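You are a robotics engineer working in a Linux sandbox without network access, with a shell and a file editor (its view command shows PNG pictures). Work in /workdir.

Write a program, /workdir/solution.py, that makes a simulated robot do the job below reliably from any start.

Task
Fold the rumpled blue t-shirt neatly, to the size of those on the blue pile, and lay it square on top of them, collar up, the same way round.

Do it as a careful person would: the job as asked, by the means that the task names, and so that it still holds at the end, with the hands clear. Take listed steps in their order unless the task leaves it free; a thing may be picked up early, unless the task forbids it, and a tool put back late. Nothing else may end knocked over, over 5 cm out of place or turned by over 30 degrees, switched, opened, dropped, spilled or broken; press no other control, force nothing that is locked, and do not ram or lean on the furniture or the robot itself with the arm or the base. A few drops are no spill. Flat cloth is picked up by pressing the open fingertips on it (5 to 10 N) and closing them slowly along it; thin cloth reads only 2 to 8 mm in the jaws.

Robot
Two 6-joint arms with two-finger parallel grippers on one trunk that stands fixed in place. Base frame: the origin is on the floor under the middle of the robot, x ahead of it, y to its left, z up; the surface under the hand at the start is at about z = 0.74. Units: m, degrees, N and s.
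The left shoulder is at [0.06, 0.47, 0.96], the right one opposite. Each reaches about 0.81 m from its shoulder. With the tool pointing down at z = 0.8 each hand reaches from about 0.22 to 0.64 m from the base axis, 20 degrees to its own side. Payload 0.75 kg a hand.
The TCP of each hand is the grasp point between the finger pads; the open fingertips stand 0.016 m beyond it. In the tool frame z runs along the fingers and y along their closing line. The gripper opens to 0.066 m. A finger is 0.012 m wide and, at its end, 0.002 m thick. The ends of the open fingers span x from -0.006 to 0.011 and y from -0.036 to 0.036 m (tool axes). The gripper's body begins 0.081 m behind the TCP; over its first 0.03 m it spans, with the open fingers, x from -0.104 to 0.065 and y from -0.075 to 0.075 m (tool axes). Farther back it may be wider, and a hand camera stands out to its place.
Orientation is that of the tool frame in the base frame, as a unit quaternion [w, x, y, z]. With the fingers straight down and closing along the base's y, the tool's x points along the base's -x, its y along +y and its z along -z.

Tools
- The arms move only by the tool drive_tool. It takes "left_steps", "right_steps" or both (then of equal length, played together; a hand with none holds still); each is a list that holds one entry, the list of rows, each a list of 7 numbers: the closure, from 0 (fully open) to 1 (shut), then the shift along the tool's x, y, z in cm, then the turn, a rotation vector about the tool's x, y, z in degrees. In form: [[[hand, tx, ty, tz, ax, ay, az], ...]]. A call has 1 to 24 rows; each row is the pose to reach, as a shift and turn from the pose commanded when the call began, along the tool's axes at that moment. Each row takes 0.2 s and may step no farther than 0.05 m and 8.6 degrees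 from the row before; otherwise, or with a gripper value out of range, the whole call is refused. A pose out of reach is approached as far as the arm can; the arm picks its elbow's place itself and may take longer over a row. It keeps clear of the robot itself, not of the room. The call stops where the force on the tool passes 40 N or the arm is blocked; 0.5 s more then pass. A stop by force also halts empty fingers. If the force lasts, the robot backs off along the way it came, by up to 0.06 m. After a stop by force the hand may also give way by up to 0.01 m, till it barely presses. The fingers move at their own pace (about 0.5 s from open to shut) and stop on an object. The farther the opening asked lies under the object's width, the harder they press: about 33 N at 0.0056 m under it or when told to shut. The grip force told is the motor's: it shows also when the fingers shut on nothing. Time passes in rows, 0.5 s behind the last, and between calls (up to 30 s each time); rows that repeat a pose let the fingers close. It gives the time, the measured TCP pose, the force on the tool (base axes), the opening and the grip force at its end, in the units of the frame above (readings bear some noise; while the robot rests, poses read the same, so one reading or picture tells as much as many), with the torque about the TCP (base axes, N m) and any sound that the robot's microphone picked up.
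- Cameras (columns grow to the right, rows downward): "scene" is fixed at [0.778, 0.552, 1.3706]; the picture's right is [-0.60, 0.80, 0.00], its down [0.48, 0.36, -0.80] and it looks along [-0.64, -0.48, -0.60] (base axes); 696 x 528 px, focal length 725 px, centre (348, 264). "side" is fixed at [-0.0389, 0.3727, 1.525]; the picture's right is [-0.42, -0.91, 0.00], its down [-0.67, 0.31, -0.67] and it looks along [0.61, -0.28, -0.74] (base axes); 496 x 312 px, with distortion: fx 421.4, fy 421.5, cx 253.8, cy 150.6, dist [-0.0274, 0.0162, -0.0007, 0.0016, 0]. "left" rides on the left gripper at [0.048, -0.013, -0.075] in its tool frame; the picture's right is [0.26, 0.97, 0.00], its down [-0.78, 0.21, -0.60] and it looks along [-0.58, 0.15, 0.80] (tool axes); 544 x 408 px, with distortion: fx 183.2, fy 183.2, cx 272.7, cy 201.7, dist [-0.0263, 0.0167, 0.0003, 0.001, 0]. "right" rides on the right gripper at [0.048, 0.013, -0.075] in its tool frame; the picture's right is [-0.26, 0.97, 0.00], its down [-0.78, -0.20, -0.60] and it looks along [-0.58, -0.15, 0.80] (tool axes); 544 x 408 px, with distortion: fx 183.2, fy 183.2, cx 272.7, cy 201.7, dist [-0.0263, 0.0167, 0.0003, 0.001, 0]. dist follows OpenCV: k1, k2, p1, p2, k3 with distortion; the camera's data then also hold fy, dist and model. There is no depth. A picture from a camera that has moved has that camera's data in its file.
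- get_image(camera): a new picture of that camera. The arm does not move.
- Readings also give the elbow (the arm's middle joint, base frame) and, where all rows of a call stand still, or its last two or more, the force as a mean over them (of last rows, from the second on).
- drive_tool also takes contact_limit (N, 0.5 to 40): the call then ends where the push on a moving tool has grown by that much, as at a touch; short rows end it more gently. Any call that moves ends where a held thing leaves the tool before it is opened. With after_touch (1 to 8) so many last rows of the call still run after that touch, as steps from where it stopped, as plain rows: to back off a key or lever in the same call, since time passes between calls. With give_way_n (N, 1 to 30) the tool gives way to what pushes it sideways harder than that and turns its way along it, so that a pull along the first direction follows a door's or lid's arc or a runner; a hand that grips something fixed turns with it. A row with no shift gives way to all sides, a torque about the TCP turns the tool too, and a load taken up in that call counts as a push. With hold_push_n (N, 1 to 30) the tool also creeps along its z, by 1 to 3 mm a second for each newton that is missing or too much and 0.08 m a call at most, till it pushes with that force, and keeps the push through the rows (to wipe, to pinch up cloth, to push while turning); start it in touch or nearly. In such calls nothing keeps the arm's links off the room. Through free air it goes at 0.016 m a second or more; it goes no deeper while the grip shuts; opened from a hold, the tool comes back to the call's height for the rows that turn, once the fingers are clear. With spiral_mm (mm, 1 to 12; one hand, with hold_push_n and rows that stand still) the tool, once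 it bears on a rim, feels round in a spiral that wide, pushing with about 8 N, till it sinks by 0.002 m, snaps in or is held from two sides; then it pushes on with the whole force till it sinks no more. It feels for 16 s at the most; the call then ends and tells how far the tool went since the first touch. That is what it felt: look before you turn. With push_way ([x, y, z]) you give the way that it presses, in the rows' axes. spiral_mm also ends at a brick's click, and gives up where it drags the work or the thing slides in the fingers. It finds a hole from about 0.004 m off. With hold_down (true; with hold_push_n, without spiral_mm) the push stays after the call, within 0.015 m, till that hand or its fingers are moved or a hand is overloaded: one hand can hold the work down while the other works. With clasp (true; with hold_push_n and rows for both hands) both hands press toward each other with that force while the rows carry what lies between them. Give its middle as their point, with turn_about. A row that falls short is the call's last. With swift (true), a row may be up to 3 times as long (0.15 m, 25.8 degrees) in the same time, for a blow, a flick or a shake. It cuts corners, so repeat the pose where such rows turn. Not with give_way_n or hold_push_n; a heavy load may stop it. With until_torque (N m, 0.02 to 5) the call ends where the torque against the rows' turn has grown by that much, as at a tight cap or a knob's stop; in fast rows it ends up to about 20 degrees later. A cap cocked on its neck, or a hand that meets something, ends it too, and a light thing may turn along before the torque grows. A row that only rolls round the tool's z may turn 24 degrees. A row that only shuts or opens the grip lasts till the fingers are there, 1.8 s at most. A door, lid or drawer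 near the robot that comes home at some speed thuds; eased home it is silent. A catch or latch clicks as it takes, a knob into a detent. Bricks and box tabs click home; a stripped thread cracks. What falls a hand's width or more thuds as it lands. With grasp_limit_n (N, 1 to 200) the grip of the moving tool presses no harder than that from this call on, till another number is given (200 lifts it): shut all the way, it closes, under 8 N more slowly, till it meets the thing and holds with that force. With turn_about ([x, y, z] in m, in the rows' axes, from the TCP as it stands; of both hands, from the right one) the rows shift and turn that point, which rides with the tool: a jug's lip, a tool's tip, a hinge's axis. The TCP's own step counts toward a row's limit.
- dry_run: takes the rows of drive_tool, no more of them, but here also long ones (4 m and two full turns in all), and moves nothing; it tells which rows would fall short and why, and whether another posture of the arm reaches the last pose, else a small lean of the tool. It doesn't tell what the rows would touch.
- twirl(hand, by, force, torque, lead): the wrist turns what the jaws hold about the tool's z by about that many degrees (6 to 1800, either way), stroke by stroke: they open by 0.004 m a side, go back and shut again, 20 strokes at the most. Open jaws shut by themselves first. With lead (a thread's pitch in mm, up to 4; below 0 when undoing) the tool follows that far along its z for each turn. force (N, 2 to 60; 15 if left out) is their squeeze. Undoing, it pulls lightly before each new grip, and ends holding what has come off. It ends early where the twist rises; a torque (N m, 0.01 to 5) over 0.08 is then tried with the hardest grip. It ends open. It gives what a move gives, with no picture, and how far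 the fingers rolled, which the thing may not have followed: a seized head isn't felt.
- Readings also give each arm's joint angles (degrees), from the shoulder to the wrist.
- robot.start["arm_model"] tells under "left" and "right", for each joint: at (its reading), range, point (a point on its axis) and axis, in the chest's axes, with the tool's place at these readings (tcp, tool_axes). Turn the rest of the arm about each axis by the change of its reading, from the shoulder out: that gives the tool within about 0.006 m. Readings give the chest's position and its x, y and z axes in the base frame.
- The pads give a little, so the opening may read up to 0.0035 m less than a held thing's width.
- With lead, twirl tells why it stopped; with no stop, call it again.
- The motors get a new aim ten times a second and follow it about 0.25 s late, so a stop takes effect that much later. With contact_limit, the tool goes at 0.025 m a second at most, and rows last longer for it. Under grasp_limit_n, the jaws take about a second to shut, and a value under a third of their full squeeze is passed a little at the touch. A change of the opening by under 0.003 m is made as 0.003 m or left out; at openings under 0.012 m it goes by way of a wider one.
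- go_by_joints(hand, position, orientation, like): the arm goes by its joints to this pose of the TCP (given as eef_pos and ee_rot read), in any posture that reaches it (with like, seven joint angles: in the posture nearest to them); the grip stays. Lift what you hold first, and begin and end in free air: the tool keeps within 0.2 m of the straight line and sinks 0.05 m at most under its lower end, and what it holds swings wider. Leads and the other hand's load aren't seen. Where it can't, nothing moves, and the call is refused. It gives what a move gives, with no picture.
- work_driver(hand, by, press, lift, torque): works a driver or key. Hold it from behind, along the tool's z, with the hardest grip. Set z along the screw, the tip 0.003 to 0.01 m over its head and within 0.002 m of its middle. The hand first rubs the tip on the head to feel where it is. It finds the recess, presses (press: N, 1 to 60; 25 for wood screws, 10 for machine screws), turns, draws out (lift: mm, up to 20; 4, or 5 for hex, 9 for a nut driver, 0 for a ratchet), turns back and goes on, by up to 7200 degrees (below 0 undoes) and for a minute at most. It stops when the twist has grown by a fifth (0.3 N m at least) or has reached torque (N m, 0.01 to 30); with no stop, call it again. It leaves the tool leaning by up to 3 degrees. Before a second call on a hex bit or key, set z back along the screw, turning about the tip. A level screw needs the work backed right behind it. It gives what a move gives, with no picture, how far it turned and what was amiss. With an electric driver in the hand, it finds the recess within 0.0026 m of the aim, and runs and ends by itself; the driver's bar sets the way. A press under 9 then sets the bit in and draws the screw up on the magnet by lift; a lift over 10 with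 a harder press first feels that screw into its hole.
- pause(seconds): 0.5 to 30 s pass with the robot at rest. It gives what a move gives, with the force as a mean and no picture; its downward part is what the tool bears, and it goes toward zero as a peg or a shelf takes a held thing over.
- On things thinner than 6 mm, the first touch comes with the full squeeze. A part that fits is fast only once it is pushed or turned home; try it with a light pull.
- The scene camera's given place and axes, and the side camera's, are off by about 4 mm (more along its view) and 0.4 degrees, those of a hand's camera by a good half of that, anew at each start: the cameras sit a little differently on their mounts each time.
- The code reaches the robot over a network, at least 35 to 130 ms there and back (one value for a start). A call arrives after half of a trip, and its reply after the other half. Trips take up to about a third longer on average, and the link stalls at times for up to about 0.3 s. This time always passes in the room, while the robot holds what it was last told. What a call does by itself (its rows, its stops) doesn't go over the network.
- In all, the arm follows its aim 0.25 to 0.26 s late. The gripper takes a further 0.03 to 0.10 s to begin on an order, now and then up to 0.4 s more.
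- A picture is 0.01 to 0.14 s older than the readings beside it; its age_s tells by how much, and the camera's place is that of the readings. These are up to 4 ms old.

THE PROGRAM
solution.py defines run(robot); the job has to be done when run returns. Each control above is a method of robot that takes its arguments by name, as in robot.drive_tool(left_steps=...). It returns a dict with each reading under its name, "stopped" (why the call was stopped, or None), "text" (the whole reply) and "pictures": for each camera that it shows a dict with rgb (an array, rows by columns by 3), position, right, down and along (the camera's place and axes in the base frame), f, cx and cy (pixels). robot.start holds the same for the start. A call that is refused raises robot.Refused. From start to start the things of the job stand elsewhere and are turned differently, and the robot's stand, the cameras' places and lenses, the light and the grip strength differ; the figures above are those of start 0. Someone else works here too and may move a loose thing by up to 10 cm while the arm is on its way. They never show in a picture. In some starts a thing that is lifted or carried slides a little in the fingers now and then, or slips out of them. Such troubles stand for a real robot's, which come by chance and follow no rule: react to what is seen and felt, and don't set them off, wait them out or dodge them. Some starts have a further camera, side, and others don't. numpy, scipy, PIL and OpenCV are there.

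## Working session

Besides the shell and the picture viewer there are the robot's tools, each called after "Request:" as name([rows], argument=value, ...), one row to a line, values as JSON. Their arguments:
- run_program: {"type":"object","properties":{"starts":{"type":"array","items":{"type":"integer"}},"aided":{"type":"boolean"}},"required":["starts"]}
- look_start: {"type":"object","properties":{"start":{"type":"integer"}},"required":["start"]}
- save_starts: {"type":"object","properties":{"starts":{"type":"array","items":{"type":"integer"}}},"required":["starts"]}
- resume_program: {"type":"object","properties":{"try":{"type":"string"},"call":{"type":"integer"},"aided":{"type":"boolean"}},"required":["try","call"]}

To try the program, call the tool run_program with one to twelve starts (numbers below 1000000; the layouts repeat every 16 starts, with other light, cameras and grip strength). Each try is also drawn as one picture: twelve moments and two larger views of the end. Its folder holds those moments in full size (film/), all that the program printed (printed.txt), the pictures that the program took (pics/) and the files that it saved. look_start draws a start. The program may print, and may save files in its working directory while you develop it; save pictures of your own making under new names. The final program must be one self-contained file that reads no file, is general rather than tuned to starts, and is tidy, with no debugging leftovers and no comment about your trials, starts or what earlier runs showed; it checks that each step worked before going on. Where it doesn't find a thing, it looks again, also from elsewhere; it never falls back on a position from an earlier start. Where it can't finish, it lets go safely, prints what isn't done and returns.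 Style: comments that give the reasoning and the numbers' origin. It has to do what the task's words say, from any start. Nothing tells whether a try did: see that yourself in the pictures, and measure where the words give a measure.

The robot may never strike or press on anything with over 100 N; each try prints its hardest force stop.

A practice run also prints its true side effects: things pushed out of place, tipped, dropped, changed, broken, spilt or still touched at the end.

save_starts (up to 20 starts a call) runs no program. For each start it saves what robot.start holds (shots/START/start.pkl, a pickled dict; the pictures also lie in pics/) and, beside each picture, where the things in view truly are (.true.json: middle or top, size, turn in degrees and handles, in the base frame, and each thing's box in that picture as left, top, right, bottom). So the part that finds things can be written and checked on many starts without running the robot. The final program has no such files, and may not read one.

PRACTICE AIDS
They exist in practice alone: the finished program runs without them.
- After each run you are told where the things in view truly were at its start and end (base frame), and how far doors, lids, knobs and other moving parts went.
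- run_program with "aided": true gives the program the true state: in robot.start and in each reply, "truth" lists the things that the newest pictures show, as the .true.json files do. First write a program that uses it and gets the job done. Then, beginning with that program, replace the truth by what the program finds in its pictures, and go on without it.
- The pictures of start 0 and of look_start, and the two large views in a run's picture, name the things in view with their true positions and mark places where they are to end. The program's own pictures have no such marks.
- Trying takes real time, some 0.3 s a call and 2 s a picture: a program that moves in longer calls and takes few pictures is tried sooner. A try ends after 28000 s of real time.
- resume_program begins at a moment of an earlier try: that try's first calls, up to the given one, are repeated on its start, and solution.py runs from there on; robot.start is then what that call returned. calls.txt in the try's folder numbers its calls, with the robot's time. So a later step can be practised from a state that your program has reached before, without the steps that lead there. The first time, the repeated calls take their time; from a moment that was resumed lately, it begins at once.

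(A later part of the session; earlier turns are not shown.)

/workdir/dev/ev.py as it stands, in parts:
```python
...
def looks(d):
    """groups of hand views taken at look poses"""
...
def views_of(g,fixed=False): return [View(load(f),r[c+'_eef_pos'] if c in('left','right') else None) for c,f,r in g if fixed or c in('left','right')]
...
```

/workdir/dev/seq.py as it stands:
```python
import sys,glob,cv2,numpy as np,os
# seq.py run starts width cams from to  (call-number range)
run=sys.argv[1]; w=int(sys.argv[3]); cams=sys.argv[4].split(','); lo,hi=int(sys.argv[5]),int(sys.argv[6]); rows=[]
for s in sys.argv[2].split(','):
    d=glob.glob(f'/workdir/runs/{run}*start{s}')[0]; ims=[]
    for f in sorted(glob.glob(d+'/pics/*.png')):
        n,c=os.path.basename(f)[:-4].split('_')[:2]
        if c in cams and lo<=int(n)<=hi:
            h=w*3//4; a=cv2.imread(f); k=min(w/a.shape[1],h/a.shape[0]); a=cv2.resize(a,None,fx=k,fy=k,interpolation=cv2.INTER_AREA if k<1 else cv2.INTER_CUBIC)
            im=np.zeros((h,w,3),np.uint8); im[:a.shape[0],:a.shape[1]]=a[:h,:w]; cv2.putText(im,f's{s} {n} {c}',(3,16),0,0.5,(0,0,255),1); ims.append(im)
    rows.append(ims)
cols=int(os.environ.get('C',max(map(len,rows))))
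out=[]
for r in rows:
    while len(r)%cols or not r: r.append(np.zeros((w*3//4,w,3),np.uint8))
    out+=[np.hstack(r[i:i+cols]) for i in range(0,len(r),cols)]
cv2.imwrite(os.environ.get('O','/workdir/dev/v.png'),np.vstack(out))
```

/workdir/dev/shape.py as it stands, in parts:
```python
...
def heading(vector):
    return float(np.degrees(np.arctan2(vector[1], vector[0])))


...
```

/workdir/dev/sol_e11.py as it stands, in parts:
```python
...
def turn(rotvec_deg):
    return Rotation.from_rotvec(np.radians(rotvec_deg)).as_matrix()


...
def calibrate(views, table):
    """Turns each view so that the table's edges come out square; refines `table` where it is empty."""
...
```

View /workdir/dev/v.png

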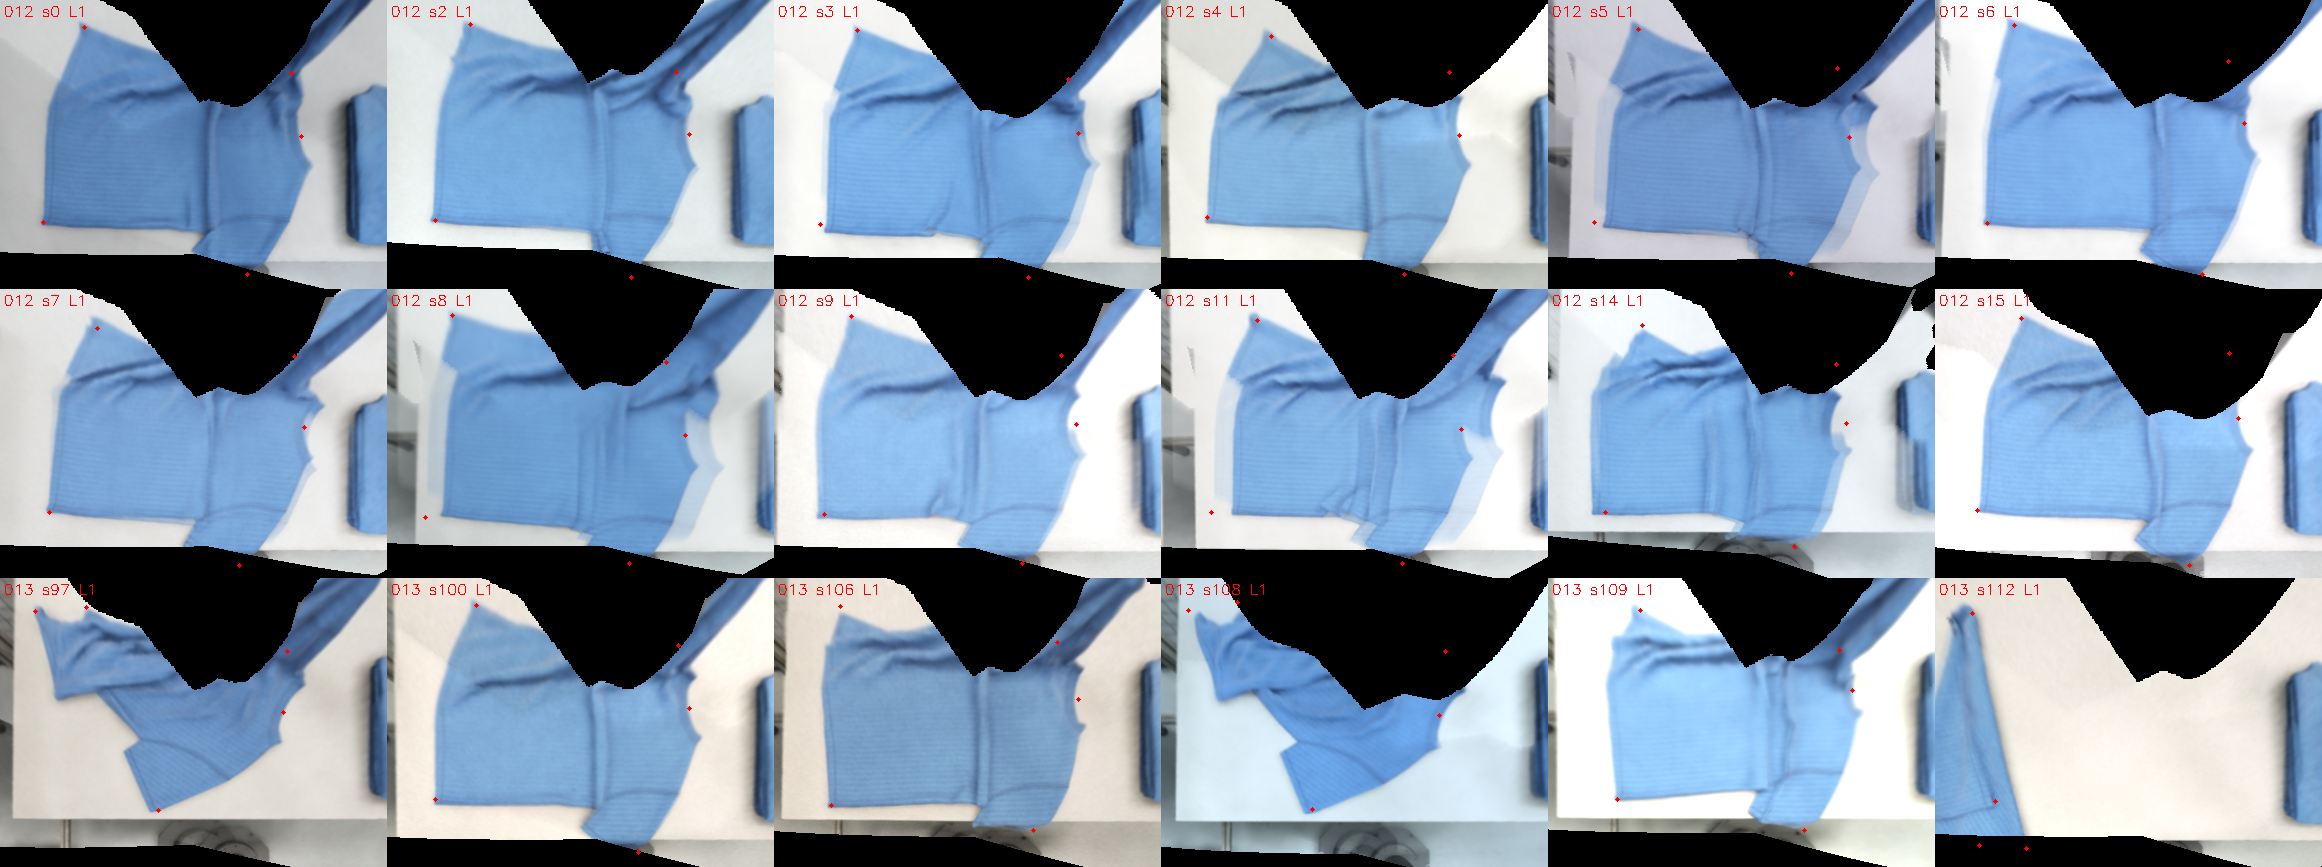

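```bash
cd /workdir; cat > dev/cal.py <<'E'
exec(open('/workdir/dev/ev.py').read().split("if __name__")[0]); exec(open('/workdir/dev/shape.py').read())
SH={'left':np.array([0.06,0.47]),'right':np.array([0.06,-0.47])}
for d in sorted(glob.glob('/workdir/runs/013*'))+[f'/workdir/runs/012_start{s}' for s in (5,8,11,14)]:
    L=looks(d); table={}; calibrate(views_of(L[0]),table); print(d[-12:],{k:round(float(v),3) for k,v in sorted(table.items())})
    for k,g in enumerate(L[:3]):
        V=views_of(g); calibrate(V,table)
        for v,(c,f,r) in zip(V,[x for x in g if x[0] in SH]):
            if c!='left': continue
            R=Rotation.from_quat(np.roll(r[c+'_ee_rot'],-1)).as_matrix(); w=np.array(r[c+'_eef_pos'])-0.2*R[:,2]
            az=heading(w[:2]-SH[c])
            print('  ',k,c,'base',v.error.round(1),'arm',(turn([0,0,-az])@v.error).round(1),'tool',(R.T@v.error).round(1),[(str(a)+'+-'[b<0],n,float(q)) for (a,b),(n,q) in v.edges.items()],np.round(r[c+'_joint angles']))
E
python dev/cal.py
```

```text
013_start100 {(0, -1): 0.243, (0, 1): 0.936, (1, -1): -0.546, (1, 1): 0.648}
   0 left base [ 0.6 -0.2 -0.7] arm [ 0.6  0.1 -0.7] tool [-0.6 -0.   0.7] [('0-', 376, 0.4), ('0+', 83, 0.2), ('1-', 41, 0.3), ('1+', 179, 0.3)] [ 25.  -2.   0.  78.   0. 106.  10.]
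   0 left base [ 0.7  0.5 -0.2] arm [ 0.4  0.7 -0.2] tool [-0.4  0.6  0.5] [('0+', 181, 0.2), ('1-', 83, 0.2), ('1+', 204, 0.4)] [ 28.   7.   0.  52.  -9. 104.   9.]
   1 left base [0. 0. 0.] arm [0. 0. 0.] tool [0. 0. 0.] [] [ 22.   5.   0.  68.   0. 108.   7.]
   1 left base [ 0.6 -0.2 -0.8] arm [ 0.6  0.3 -0.8] tool [-0.6  0.1  0.8] [('0-', 209, 0.3), ('1+', 199, 0.3)] [46. 10.  0. 68. -2. 97. 16.]
   2 left base [ 0.6 -0.2 -0.9] arm [ 0.6  0.1 -0.9] tool [-0.7 -0.   0.9] [('0-', 367, 0.4), ('0+', 74, 0.4), ('1-', 39, 0.3), ('1+', 179, 0.3)] [ 24.  -3.   0.  78.   0. 106.   9.]
   2 left base [ 0.7  0.3 -0.3] arm [ 0.5  0.6 -0.3] tool [-0.5  0.4  0.5] [('0+', 183, 0.2), ('1-', 80, 0.2), ('1+', 194, 0.3)] [ 28.   7.   0.  51.  -9. 104.  10.]
013_start106 {(0, -1): 0.286, (0, 1): 0.982, (1, -1): -0.56, (1, 1): 0.637}
   0 left base [-0.9 -0.3 -0.7] arm [-0.6 -0.6 -0.7] tool [ 0.7 -0.5  0.7] [('0-', 421, 0.3), ('0+', 87, 0.3), ('1-', 42, 0.4), ('1+', 155, 0.4)] [ 25.  -2.   0.  78.  -0. 106.  10.]
   0 left base [-0.3 -0.6 -0.9] arm [ 0.  -0.7 -0.9] tool [ 0.4 -0.8  0.7] [('0+', 185, 0.3), ('1-', 94, 0.3), ('1+', 215, 0.4)] [ 28.   7.   0.  52. -10. 104.  10.]
   1 left base [-0.2 -0.6 -1.2] arm [ 0.1 -0.7 -1.2] tool [-0.  -0.7  1.2] [('0-', 95, 0.2)] [ 22.   5.   0.  69.  -0. 108.   8.]
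   1 left base [-0.5  0.1 -0.8] arm [-0.4 -0.3 -0.8] tool [ 0.5 -0.1  0.8] [('0-', 207, 0.3), ('1+', 200, 1.1)] [47. 10.  0. 69. -2. 96. 17.]
   2 left base [-0.9 -0.3 -0.7] arm [-0.6 -0.7 -0.7] tool [ 0.7 -0.6  0.7] [('0-', 418, 0.3), ('0+', 83, 0.5), ('1-', 42, 0.5), ('1+', 160, 0.5)] [ 25.  -3.   0.  77.   0. 107.  10.]
   2 left base [-0.3 -0.7 -0.9] arm [ 0.  -0.8 -0.9] tool [ 0.4 -0.9  0.7] [('0+', 191, 0.2), ('1-', 100, 0.3), ('1+', 207, 0.4)] [ 28.   7.   0.  52.  -9. 104.  10.]
013_start108 {(0, -1): 0.285, (0, 1): 0.984, (1, -1): -0.572, (1, 1): 0.627}
   0 left base [-6.5  5.6  1.1] arm [-8.3  2.3  1.1] tool [ 7.8  3.7 -0.9] [('0-', 428, 0.4), ('0+', 42, 0.5), ('1-', 34, 0.4), ('1+', 148, 0.7)] [ 25.  -2.   0.  78.   0. 106.  10.]
   0 left base [-5.8  6.   0.4] arm [-8.   2.6  0.4] tool [ 6.7  4.4 -2.3] [('0+', 60, 1.4), ('1-', 84, 0.9), ('1+', 235, 0.3)] [ 28.   7.   0.  52.  -9. 104.  10.]
   1 left base [-6.6  5.1  1. ] arm [-8.   2.3  1. ] tool [ 7.8  3.2 -0.9] [('0-', 431, 0.4), ('1+', 167, 0.5)] [ 22.   5.   0.  69.   0. 107.   7.]
   1 left base [-3.2  7.4  1.6] arm [-7.6  2.7  1.6] tool [ 6.3  4.8 -2.2] [('0-', 494, 0.3), ('1+', 189, 1.2)] [47. 10.  0. 69. -2. 96. 16.]
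   2 left base [-6.6  5.4  1.1] arm [-8.3  2.2  1.1] tool [ 7.8  3.5 -1. ] [('0-', 435, 0.3), ('0+', 39, 0.5), ('1-', 33, 0.5), ('1+', 148, 0.6)] [ 24.  -3.   0.  79.   0. 106.   9.]
   2 left base [-5.7  5.9  0.3] arm [-7.8  2.4  0.3] tool [ 6.6  4.3 -2.2] [('0+', 59, 1.6), ('1-', 73, 0.8), ('1+', 232, 0.3)] [ 28.   7.   0.  51.  -9. 104.  10.]
013_start109 {(0, -1): 0.293, (0, 1): 0.996, (1, -1): -0.554, (1, 1): 0.649}
   0 left base [ 0.6 -1.6 -0.1] arm [ 1.2 -1.2 -0.1] tool [-0.9 -1.4  0. ] [('0-', 421, 0.2), ('0+', 83, 0.2), ('1-', 42, 0.3), ('1+', 145, 0.2)] [ 25.  -2.   0.  78.   0. 106.  10.]
   0 left base [ 0.4 -1.3  0.2] arm [ 0.9 -1.   0.2] tool [-0.7 -1.2 -0. ] [('0+', 191, 0.3), ('1-', 94, 0.2), ('1+', 211, 0.4)] [ 28.   7.   0.  52.  -9. 103.   9.]
   1 left base [-0.  -1.5 -0. ] arm [ 0.6 -1.4 -0. ] tool [-0.4 -1.5 -0. ] [('0-', 97, 0.0)] [ 22.   5.   0.  69.  -0. 108.   7.]
   1 left base [-0.2 -1.3 -0.2] arm [ 0.8 -1.  -0.2] tool [-0.5 -1.2  0.3] [('0-', 217, 0.2), ('1+', 203, 0.3)] [47. 11.  0. 68. -2. 96. 16.]
   2 left base [ 0.6 -1.5 -0.1] arm [ 1.2 -1.1 -0.1] tool [-1.  -1.3  0. ] [('0-', 419, 0.4), ('0+', 78, 0.3), ('1-', 44, 0.1), ('1+', 154, 0.2)] [ 25.  -2.   0.  78.   0. 106.   9.]
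   2 left base [ 0.4 -1.3  0.1] arm [ 0.9 -1.   0.1] tool [-0.7 -1.2  0. ] [('0+', 186, 0.2), ('1-', 89, 0.2), ('1+', 211, 0.4)] [ 28.   7.   0.  51.  -9. 104.  10.]
013_start112 {(0, -1): 0.241, (0, 1): 0.938, (1, -1): -0.504, (1, 1): 0.698}
   0 left base [ 0.9 -0.5 -1.5] arm [ 1.  -0.1 -1.5] tool [-1.  -0.3  1.5] [('0-', 426, 0.4), ('0+', 43, 0.2), ('1-', 71, 0.3), ('1+', 224, 0.3)] [ 25.  -2.   0.  78.   0. 106.  10.]
   0 left base [ 1.3 -0.2 -0.9] arm [ 1.2  0.4 -0.9] tool [-0.9  0.   1.3] [('0+', 204, 0.3), ('1-', 101, 0.3), ('1+', 206, 0.4)] [ 28.   7.   0.  52.  -9. 103.   9.]
   1 left base [0. 0. 0.] arm [0. 0. 0.] tool [0. 0. 0.] [] [ 22.   7.   0.  68.  -1. 107.   7.]
   1 left base [ 0.5 -0.8 -1.6] arm [ 0.9 -0.2 -1.6] tool [-0.7 -0.5  1.7] [('0-', 244, 0.5), ('0+', 30, 2.7), ('1+', 120, 0.2)] [46. 12.  0. 69. -2. 96. 16.]
   2 left base [ 0.9 -0.5 -1.6] arm [ 1.  -0.1 -1.6] tool [-1.1 -0.3  1.5] [('0-', 414, 0.4), ('0+', 49, 0.2), ('1-', 75, 0.5), ('1+', 213, 0.3)] [ 25.  -0.   0.  74.  -0. 108.  10.]
   2 left base [ 1.2 -0.1 -1. ] arm [ 1.1  0.5 -1. ] tool [-0.8  0.1  1.4] [('0+', 197, 0.3), ('1-', 91, 0.3), ('1+', 209, 0.4)] [ 29.   8.   0.  50. -10. 105.  10.]
/013_start97 {(0, -1): 0.291, (0, 1): 0.987, (1, -1): -0.565, (1, 1): 0.632}
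   0 left base [-2.8  3.2  2.4] arm [-3.9  1.7  2.4] tool [ 3.6  2.4 -2.3] [('0-', 423, 0.3), ('0+', 87, 0.3), ('1-', 47, 0.4), ('1+', 128, 0.4)] [ 25.  -2.   0.  78.   0. 106.  10.]
   0 left base [-3.2  3.4  1.9] arm [-4.4  1.5  1.9] tool [ 3.1  2.6 -2.9] [('0+', 145, 0.6), ('1-', 92, 0.5), ('1+', 243, 0.3)] [ 28.   7.   0.  51.  -9. 104.  10.]
   1 left base [-2.7  3.   2.3] arm [-3.7  1.8  2.3] tool [ 3.5  2.2 -2.2] [('0-', 409, 0.4), ('1+', 151, 0.2)] [ 22.   6.   0.  68.   0. 108.   7.]
   1 left base [-1.2  3.9  2.7] arm [-3.6  1.8  2.7] tool [ 2.7  2.8 -2.9] [('0-', 380, 0.3), ('1+', 212, 0.5)] [47. 10.  0. 69. -1. 96. 16.]
   2 left base [-2.8  3.1  2.4] arm [-3.8  1.6  2.4] tool [ 3.5  2.3 -2.3] [('0-', 424, 0.4), ('0+', 91, 0.3), ('1-', 45, 0.5), ('1+', 120, 0.5)] [ 25.  -2.   0.  78.  -0. 106.  10.]
   2 left base [-3.1  3.4  1.9] arm [-4.4  1.4  1.9] tool [ 3.1  2.7 -2.8] [('0+', 144, 0.5), ('1-', 93, 0.5), ('1+', 250, 0.3)] [ 29.   8.   0.  51. -10. 104.  10.]
s/012_start5 {(0, -1): 0.241, (0, 1): 0.937, (1, -1): -0.546, (1, 1): 0.647}
   0 left base [ 3.8 -1.7  0.9] arm [4.1 0.  0.9] tool [-4.1 -0.7 -1. ] [('0-', 345, 0.4), ('0+', 92, 0.4), ('1-', 34, 0.5), ('1+', 171, 0.3)] [ 25.  -2.   0.  78.   0. 106.  10.]
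   0 left base [ 2.7 -1.   2. ] arm [2.9 0.4 2. ] tool [-3.4 -0.1 -1. ] [('0+', 214, 0.2), ('1-', 53, 0.2), ('1+', 192, 0.4)] [ 28.   6.   0.  52. -10. 103.  10.]
   1 left base [0. 0. 0.] arm [0. 0. 0.] tool [0. 0. 0.] [] [ 22.   6.   0.  68.  -0. 108.   7.]
   1 left base [ 2.7 -2.8  0.7] arm [3.9 0.1 0.7] tool [-3.8 -1.  -0.4] [('0-', 195, 0.3), ('1+', 235, 0.6)] [47. 11.  0. 68. -2. 97. 17.]
   2 left base [ 3.8 -1.7  0.9] arm [4.1 0.1 0.9] tool [-4.1 -0.7 -1. ] [('0-', 344, 0.4), ('0+', 91, 0.3), ('1-', 43, 0.6), ('1+', 177, 0.4)] [ 25.  -2.   0.  76.  -0. 107.  10.]
   2 left base [ 2.7 -1.   2.1] arm [2.9 0.4 2.1] tool [-3.4 -0.1 -1. ] [('0+', 217, 0.2), ('1-', 50, 0.2), ('1+', 197, 0.4)] [ 28.   7.   0.  52. -10. 103.  10.]
s/012_start8 {(0, -1): 0.24, (0, 1): 0.938, (1, -1): -0.561, (1, 1): 0.639}
   0 left base [ 4.7 -0.5  1.1] arm [4.5 1.5 1.1] tool [-4.7  0.7 -1.1] [('0-', 263, 0.5), ('0+', 123, 0.2), ('1-', 35, 0.3), ('1+', 168, 0.2)] [ 25.  -4.   0.  78.   0. 106.  10.]
   0 left base [ 3.6 -0.2  2.2] arm [3.3 1.6 2.2] tool [-4.1  0.9 -0.9] [('0+', 218, 0.2), ('1-', 39, 0.3), ('1+', 205, 0.4)] [ 28.   7.   0.  54.  -9. 102.  10.]
   1 left base [0. 0. 0.] arm [0. 0. 0.] tool [0. 0. 0.] [] [ 22.   7.   0.  66.   0. 109.   7.]
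   1 left base [ 4.2 -2.2  0.8] arm [4.5 1.5 0.8] tool [-4.8  0.2 -0.4] [('0-', 173, 0.2), ('1+', 261, 0.4)] [46. 12.  0. 66. -1. 97. 16.]
   2 left base [ 4.7 -0.5  1. ] arm [4.5 1.6 1. ] tool [-4.7  0.8 -1.1] [('0-', 303, 0.5), ('0+', 130, 0.2), ('1+', 160, 0.2)] [ 25.  -1.   0.  76.   0. 107.  10.]
   2 left base [ 3.5 -0.2  2.3] arm [3.2 1.5 2.3] tool [-4.   0.8 -1. ] [('0+', 218, 0.2), ('1-', 47, 0.2), ('1+', 191, 0.3)] [ 29.   7.   0.  52. -10. 104.  10.]
/012_start11 {(0, -1): 0.244, (0, 1): 0.939, (1, -1): -0.558, (1, 1): 0.638}
   0 left base [ 5.8 -0.4 -0.6] arm [ 5.4  2.1 -0.6] tool [-5.7  1.1  0.5] [('0-', 338, 0.5), ('0+', 119, 0.3), ('1+', 163, 0.3)] [ 25.  -2.   0.  77.  -0. 106.  10.]
   0 left base [5.  0.2 1.1] arm [4.3 2.6 1.1] tool [-4.9  1.5  0.6] [('0+', 194, 0.2), ('1-', 53, 0.1), ('1+', 186, 0.3)] [ 29.   6.   0.  54. -10. 103.  10.]
   1 left base [0. 0. 0.] arm [0. 0. 0.] tool [0. 0. 0.] [] [ 22.   4.   0.  69.  -0. 108.   7.]
   1 left base [ 5.3 -2.9 -0.9] arm [ 5.7  1.9 -0.9] tool [-5.9  0.1  1.4] [('0-', 188, 0.4), ('1+', 247, 1.0)] [47.  9.  0. 71. -2. 96. 17.]
   2 left base [ 5.8 -0.4 -0.6] arm [ 5.4  2.1 -0.6] tool [-5.7  1.1  0.5] [('0-', 349, 0.4), ('0+', 113, 0.3), ('1+', 161, 0.3)] [ 25.  -3.   0.  77.  -0. 107.  10.]
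   2 left base [4.9 0.2 1.2] arm [4.2 2.5 1.2] tool [-4.8  1.4  0.6] [('0+', 201, 0.1), ('1-', 51, 0.1), ('1+', 182, 0.2)] [ 29.   7.   0.  51. -10. 104.  10.]
/012_start14 {(0, -1): 0.286, (0, 1): 0.982, (1, -1): -0.558, (1, 1): 0.637}
   0 left base [-3.6  0.3 -3.5] arm [-3.4 -1.3 -3.5] tool [ 3.5 -0.6  3.6] [('0-', 442, 0.3), ('0+', 33, 0.5), ('1-', 38, 0.4), ('1+', 186, 0.5)] [ 25.  -2.   0.  78.  -0. 106.  11.]
   0 left base [-1.8 -0.1 -4.2] arm [-1.6 -0.9 -4.2] tool [ 3.  -0.9  3.3] [('0+', 156, 0.2), ('1-', 81, 0.3), ('1+', 210, 0.3)] [ 28.   7.   0.  52.  -9. 104.  10.]
   1 left base [-0.4  0.2 -4.2] arm [-0.4  0.  -4.2] tool [0.3 0.1 4.2] [('0-', 121, 0.2)] [ 22.   6.   0.  66.   0. 109.   7.]
   1 left base [-2.8  1.7 -3.5] arm [-3.1 -0.9 -3.5] tool [3.5 0.  3.2] [('0-', 186, 0.2), ('1+', 155, 0.9)] [46. 10.  0. 68. -2. 97. 16.]
   2 left base [-3.6  0.3 -3.6] arm [-3.4 -1.2 -3.6] tool [ 3.5 -0.7  3.7] [('0-', 226, 0.3), ('0+', 30, 0.7), ('1+', 179, 0.5)] [ 25.  -2.   0.  76.  -0. 107.  10.]
   2 left base [-1.8 -0.  -4.2] arm [-1.6 -0.9 -4.2] tool [ 3.  -0.8  3.4] [('0+', 153, 0.2), ('1-', 79, 0.3), ('1+', 203, 0.3)] [ 28.   6.   0.  53.  -9. 103.  10.]
```

```bash
cd /workdir; sed -n 250,330p runs/013_start100/dbg.txt | cut -c1-200; C=5 python dev/seq.py 013 100,109 430 scene,side,left,right 106 140
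```

```text
    r [0.521 0.031 0.743] off [ 7. 15. 14.] F[-6. -7. 11.] w0.0081 
   again
[107 down* t=195.3 real=2694] 
    l [0.257 0.017 0.749] off [11. -0.  2.] F[1. 0. 3.] w0.0449 row 1 (row 1: the arm would meet the robot's body; short by 0.011 m and 2.0 degr
    r [0.521 0.031 0.743] off [ 7. 15. 14.] F[-6. -6.  9.] w0.0081 
   pic 108 ('left',) [[0.555, 0.353, 0.742], [0.51, -0.082, 0.741], [0.515, -0.091, 0.741], [0.419, 0.416, 0.741]] [0.579, 0.187, 0.742] 0.49 0.78 {}
[109 shut t=196.2 real=2715] 
    l [0.257 0.017 0.748] off [-0.  0. -1.] F[-0.  1.  4.] w0.0449 row 1 (row 1: the arm would meet the robot's body; short by 0.0 m and 0.0 degree
    r [0.52  0.031 0.743] off [ 7. 14. 14.] F[2. 4. 9.] w0.0081 
span 0.2683084199332316
[110 move t=199.0 real=2784] 
    l [0.239 0.033 1.024] off [-10.   5.  -1.] F[-1.  9. -6.] w0.0032 
    r [0.511 0.034 0.971] off [ -7.   3. -34.] F[ 0.  1. -5.] w0.0075 
   pic 114 ('scene', 'side', 'left', 'right') [[0.508, 0.172, 0.742], [0.47, 0.03, 0.865], [0.449, -0.016, 0.824], [0.396, 0.344, 0.743]] [0.54, 0.054, 0.819] 0.28 1.045 {}
[115 move t=202.9 real=2874] 
    l [0.284 0.033 1.31 ] off [-20.  -4.  -5.] F[  7. -13.  13.] w0.0032 
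    r [ 0.531 -0.097  1.267] off [ -5.  -0. -28.] F[-2.  2. -7.] w0.0075 
[116 move t=206.3 real=2954] 
    l [ 0.286 -0.173  1.322] off [-24.   3.   2.] F[ -4.  17. -12.] w0.0032 
    r [ 0.416 -0.425  1.274] off [ -7.  -6. -26.] F[-0.  4. -8.] w0.0072 
   pic 120 ('scene', 'side', 'left', 'right') [[0.416, -0.397, 0.956], [0.392, -0.398, 1.171], [0.334, -0.383, 1.128], [0.362, -0.258, 0.818]] [0.437, -0.448, 1.121] 0.09 1.324 {}
[121 move t=212.5 real=3090] 
    l [ 0.518 -0.071  1.048] off [-17.   1.  16.] F[-15.  17.  -7.] w0.0032 
    r [ 0.639 -0.315  1.002] off [ -9.   0. -10.] F[-18.  -4.  -5.] w0.0072 
   pic 125 ('scene', 'side', 'left', 'right') [[0.53, -0.326, 0.781], [0.622, -0.288, 0.898], [0.568, -0.284, 0.851], [0.362, -0.253, 0.781]] [0.661, -0.331, 0.842] 0.19 1.062 {}
[126 move t=217.1 real=3174] 
    l [ 0.267 -0.19   0.814] off [-3.  5.  9.] F[-6. 22.  2.] w0.0032 
    r [ 0.407 -0.416  0.788] off [  6.  13. -14.] F[10.  4.  2.] w0.0087 
   pic 129 ('left', 'right', 'side') [[0.514, -0.343, 0.781], [0.471, -0.356, 0.788], [0.507, -0.324, 0.799], [0.359, -0.251, 0.78]] [0.56, -0.385, 0.781] 0.27 0.829 {}
[130 release t=220.4 real=3247] 
    l [ 0.243 -0.197  0.9  ] off [ -9.   6. -25.] F[ 0.  2. -6.] w0.0293 
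    r [ 0.376 -0.432  0.896] off [ -7.   5. -27.] F[ 1.  0. -8.] w0.0296 
[131 move t=224.6 real=3255] 
    l [0.366 0.05  1.014] off [-14.   0.  -6.] F[ 3. -5. -2.] w0.0 
    r [ 0.414 -0.302  1.007] off [ -6.  -2. -13.] F[-10.  -4.  -5.] w0.0 
laid on [ 0.45519058 -0.29164388] -65.10977468115476
[132 look t=226.9 real=3260] 
    l [0.348 0.331 1.136] off [-12.   1.   6.] F[ 9. -5.  6.] w0.0 
    r [ 0.354 -0.146  1.091] off [-6. -6. -9.] F[-8. -9. -8.] w0.0 
   pic 133 ('right',) [[0.51, -0.348, 0.782], [0.469, -0.358, 0.789], [0.505, -0.326, 0.799], [0.357, -0.252, 0.78]] [0.558, -0.39, 0.781] 0.27 0.82 {}
[134 look t=228.4 real=3264] 
    l [0.44  0.305 1.2  ] off [-10.   5.  -0.] F[-10.   7. -11.] w0.0 
    r [ 0.447 -0.141  1.174] off [-3. -1. -6.] F[-1. -0.  1.] w0.0 
   pic 135 ('right',) [[0.51, -0.348, 0.782], [0.469, -0.358, 0.789], [0.505, -0.326, 0.799], [0.357, -0.252, 0.78]] [0.558, -0.39, 0.781] 0.27 0.82 {}
   match 3.5
   pic 137 ('side', 'scene') [[0.51, -0.348, 0.782], [0.469, -0.358, 0.789], [0.505, -0.326, 0.799], [0.357, -0.252, 0.78]] [0.558, -0.39, 0.781] 0.27 0.82 {}
pile at [ 0.44604772 -0.28050102] -66.5 goal [ 0.46017879 -0.33728052] 0.6116223546193215
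[138 push over t=233.3 real=3274] 
    l [0.441 0.305 1.201] off [-9.  5.  1.] F[-8.  4. -8.] w0.0 
    r [ 0.323 -0.4    0.752] off [ 12.  17. -13.] F[ 3. -1.  5.] w0.0658 
[139 push t=236.9 real=3323] 
    l [0.441 0.304 1.201] off [-9.  4.  1.] F[-6.  3. -5.] w0.0 
    r [ 0.431 -0.385  0.746] off [  4.  16. -14.] F[-10.  -2.   4.] w0.0658 
[140 push off t=238.7 real=3328] 
    l [0.441 0.304 1.201] off [-9.  4.  1.] F[-6.  2. -5.] w0.0 
    r [ 0.401 -0.408  0.854] off [ -2.  13. -26.] F[-1.  0. -7.] w0.0658 
pushed (array([ 0.07125, -0.143  ]), array([0., 1.]), np.float64(0.060000000000000005)) expect (array([ 0.49684575, -0.24897237]), np.float64(-49.80865159306565))
[141 look t=241.1 real=3332] 
    l [0.361 0.33  1.121] off [ 1.  0. -9.] F[10. -5.  6.] w0.0 
    r [ 0.359 -0.14   1.092] off [-1. -0. -8.] F[-8. -8. -7.] w0.0 
   pic 142 ('right',) [[0.59, -0.293, 0.782], [0.553, -0.312, 0.79], [0.58, -0.272, 0.799], [0.42, -0.236, 0.78]] [0.647, -0.322, 0.781] 0.27 0.819 {}
[143 look t=242.5 real=3335] 
    l [0.439 0.306 1.2  ] off [-11.   6.   0.] F[-10.   6. -10.] w0.0 
    r [ 0.445 -0.14   1.174] off [-5.  0. -6.] F[-10.  -9. -10.] w0.0 
   pic 144 ('right',) [[0.59, -0.293, 0.782], [0.553, -0.312, 0.79], [0.58, -0.272, 0.799], [0.42, -0.236, 0.78]] [0.647, -0.322, 0.781] 0.27 0.819 {}
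   match 4.1
pile at [ 0.51113146 -0.24897237] -54.6 goal [ 0.46017879 -0.33728052] 0.6116223546193215
[145 push over t=246.8 real=3343] 
    l [0.44  0.305 1.202] off [-10.   5.   2.] F[-8.  5. -9.] w0.0 
    r [ 0.59  -0.028  0.764] off [ 9. 12. -1.] F[-17. -14.   3.] w0.0661 
[146 push t=252.2 real=3416] 
    l [0.441 0.304 1.203] off [-9.  4.  3.] F[-5.  4. -5.] w0.0 
    r [ 0.364 -0.144  0.743] off [14. 23. -8.] F[10. 16.  3.] w0.0658 
[147 push t=253.5 real=3437] 
    l [0.441 0.304 1.203] off [-9.  4.  3.] F[-5.  3. -4.] w0.0 
    r [ 0.344 -0.171  0.743] off [14. 25. -7.] F[ 8. 15.  2.] w0.0655 
[148 push off t=255.3 real=3448] 
    l [0.441 0.304 1.203] off [-9.  4.  3.] F[-4.  2. -4.] w0.0 
    r [ 0.334 -0.158  0.854] off [  5.   6. -26.] F[-1. -2. -5.] w0.0661 
pushed (array([-0.13 ,  0.143]), array([ 0., -1.]), np.float64(0.11)) expect (array([ 0.46378989, -0.34345484]), np.float64(1.3669514518038568))
[149 look t=258.1 real=3453] 
```

View /workdir/dev/v.png

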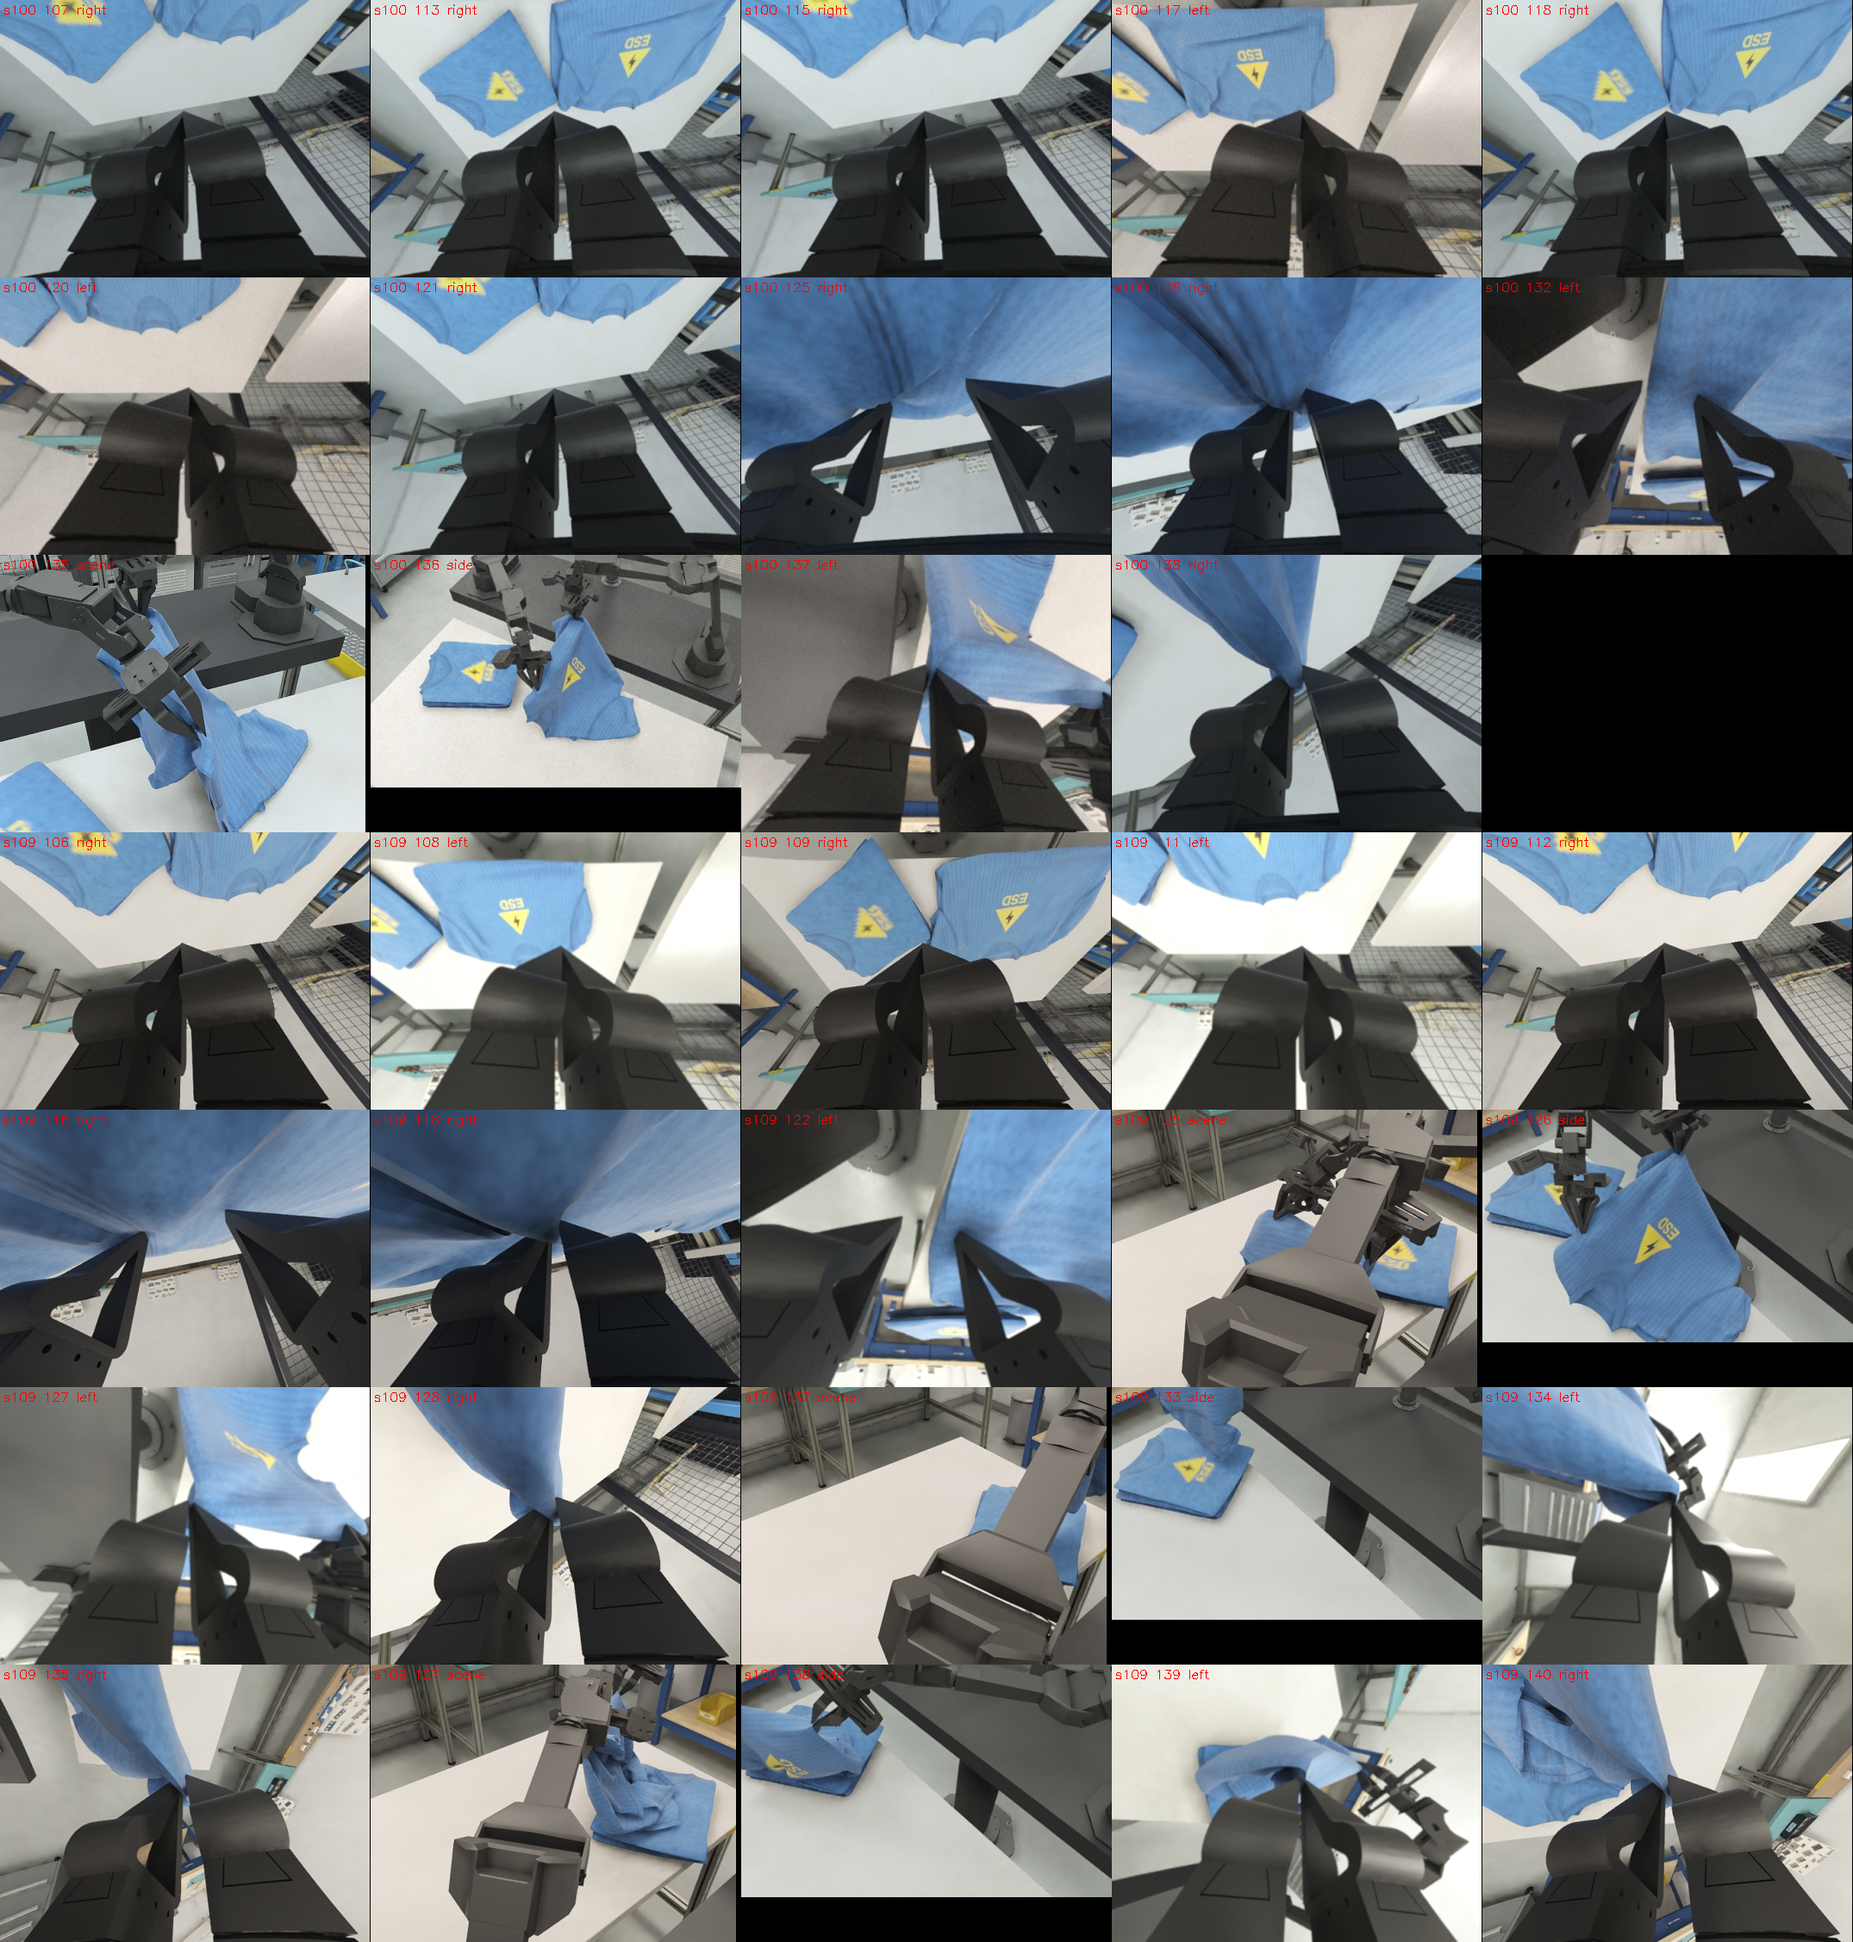

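```bash
cd /workdir; ls runs/013_start100/pics | tr '\n' ' '; C=4 python dev/seq.py 013 100 520 scene,side,left,right 139 162
```

```text
000_left.json 000_left.png 000_right.json 000_right.png 000_scene.json 000_scene.png 000_side.json 000_side.png 002_left.json 002_left.png 003_right.json 003_right.png 005_left.json 005_left.png 006_right.json 006_right.png 010_left.json 010_left.png 011_right.json 011_right.png 021_left.json 021_left.png 023_left.json 023_left.png 024_scene.json 024_scene.png 027_left.json 027_left.png 033_scene.json 033_scene.png 035_scene.json 035_scene.png 041_left.json 041_left.png 042_right.json 042_right.png 045_left.json 045_left.png 046_right.json 046_right.png 049_left.json 049_left.png 051_right.json 051_right.png 058_scene.json 058_scene.png 059_side.json 059_side.png 060_left.json 060_left.png 061_right.json 061_right.png 068_left.json 068_left.png 069_right.json 069_right.png 071_left.json 071_left.png 072_right.json 072_right.png 079_right.json 079_right.png 081_right.json 081_right.png 088_right.json 088_right.png 090_right.json 090_right.png 096_right.json 096_right.png 098_right.json 098_right.png 104_right.json 104_right.png 107_right.json 107_right.png 113_right.json 113_right.png 115_right.json 115_right.png 117_left.json 117_left.png 118_right.json 118_right.png 120_left.json 120_left.png 121_right.json 121_right.png 125_right.json 125_right.png 128_right.json 128_right.png 132_left.json 132_left.png 135_scene.json 135_scene.png 136_side.json 136_side.png 137_left.json 137_left.png 138_right.json 138_right.png 142_scene.json 142_scene.png 143_side.json 143_side.png 144_left.json 144_left.png 145_right.json 145_right.png 147_scene.json 147_scene.png 148_side.json 148_side.png 149_left.json 149_left.png 150_right.json 150_right.png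 152_left.json 152_left.png 153_right.json 153_right.png 154_side.json 154_side.png 159_right.json 159_right.png 161_right.json 161_right.png 162_side.json 162_side.png 163_scene.json 163_scene.png 169_right.json 169_right.png 171_right.json 171_right.png 178_right.json 178_right.png 180_right.json 180_right.png 186_right.json 186_right.png 188_right.json 188_right.png 190_left.json 190_left.png 191_right.json 191_right.png 193_left.json 193_left.png 194_right.json 194_right.png 
```

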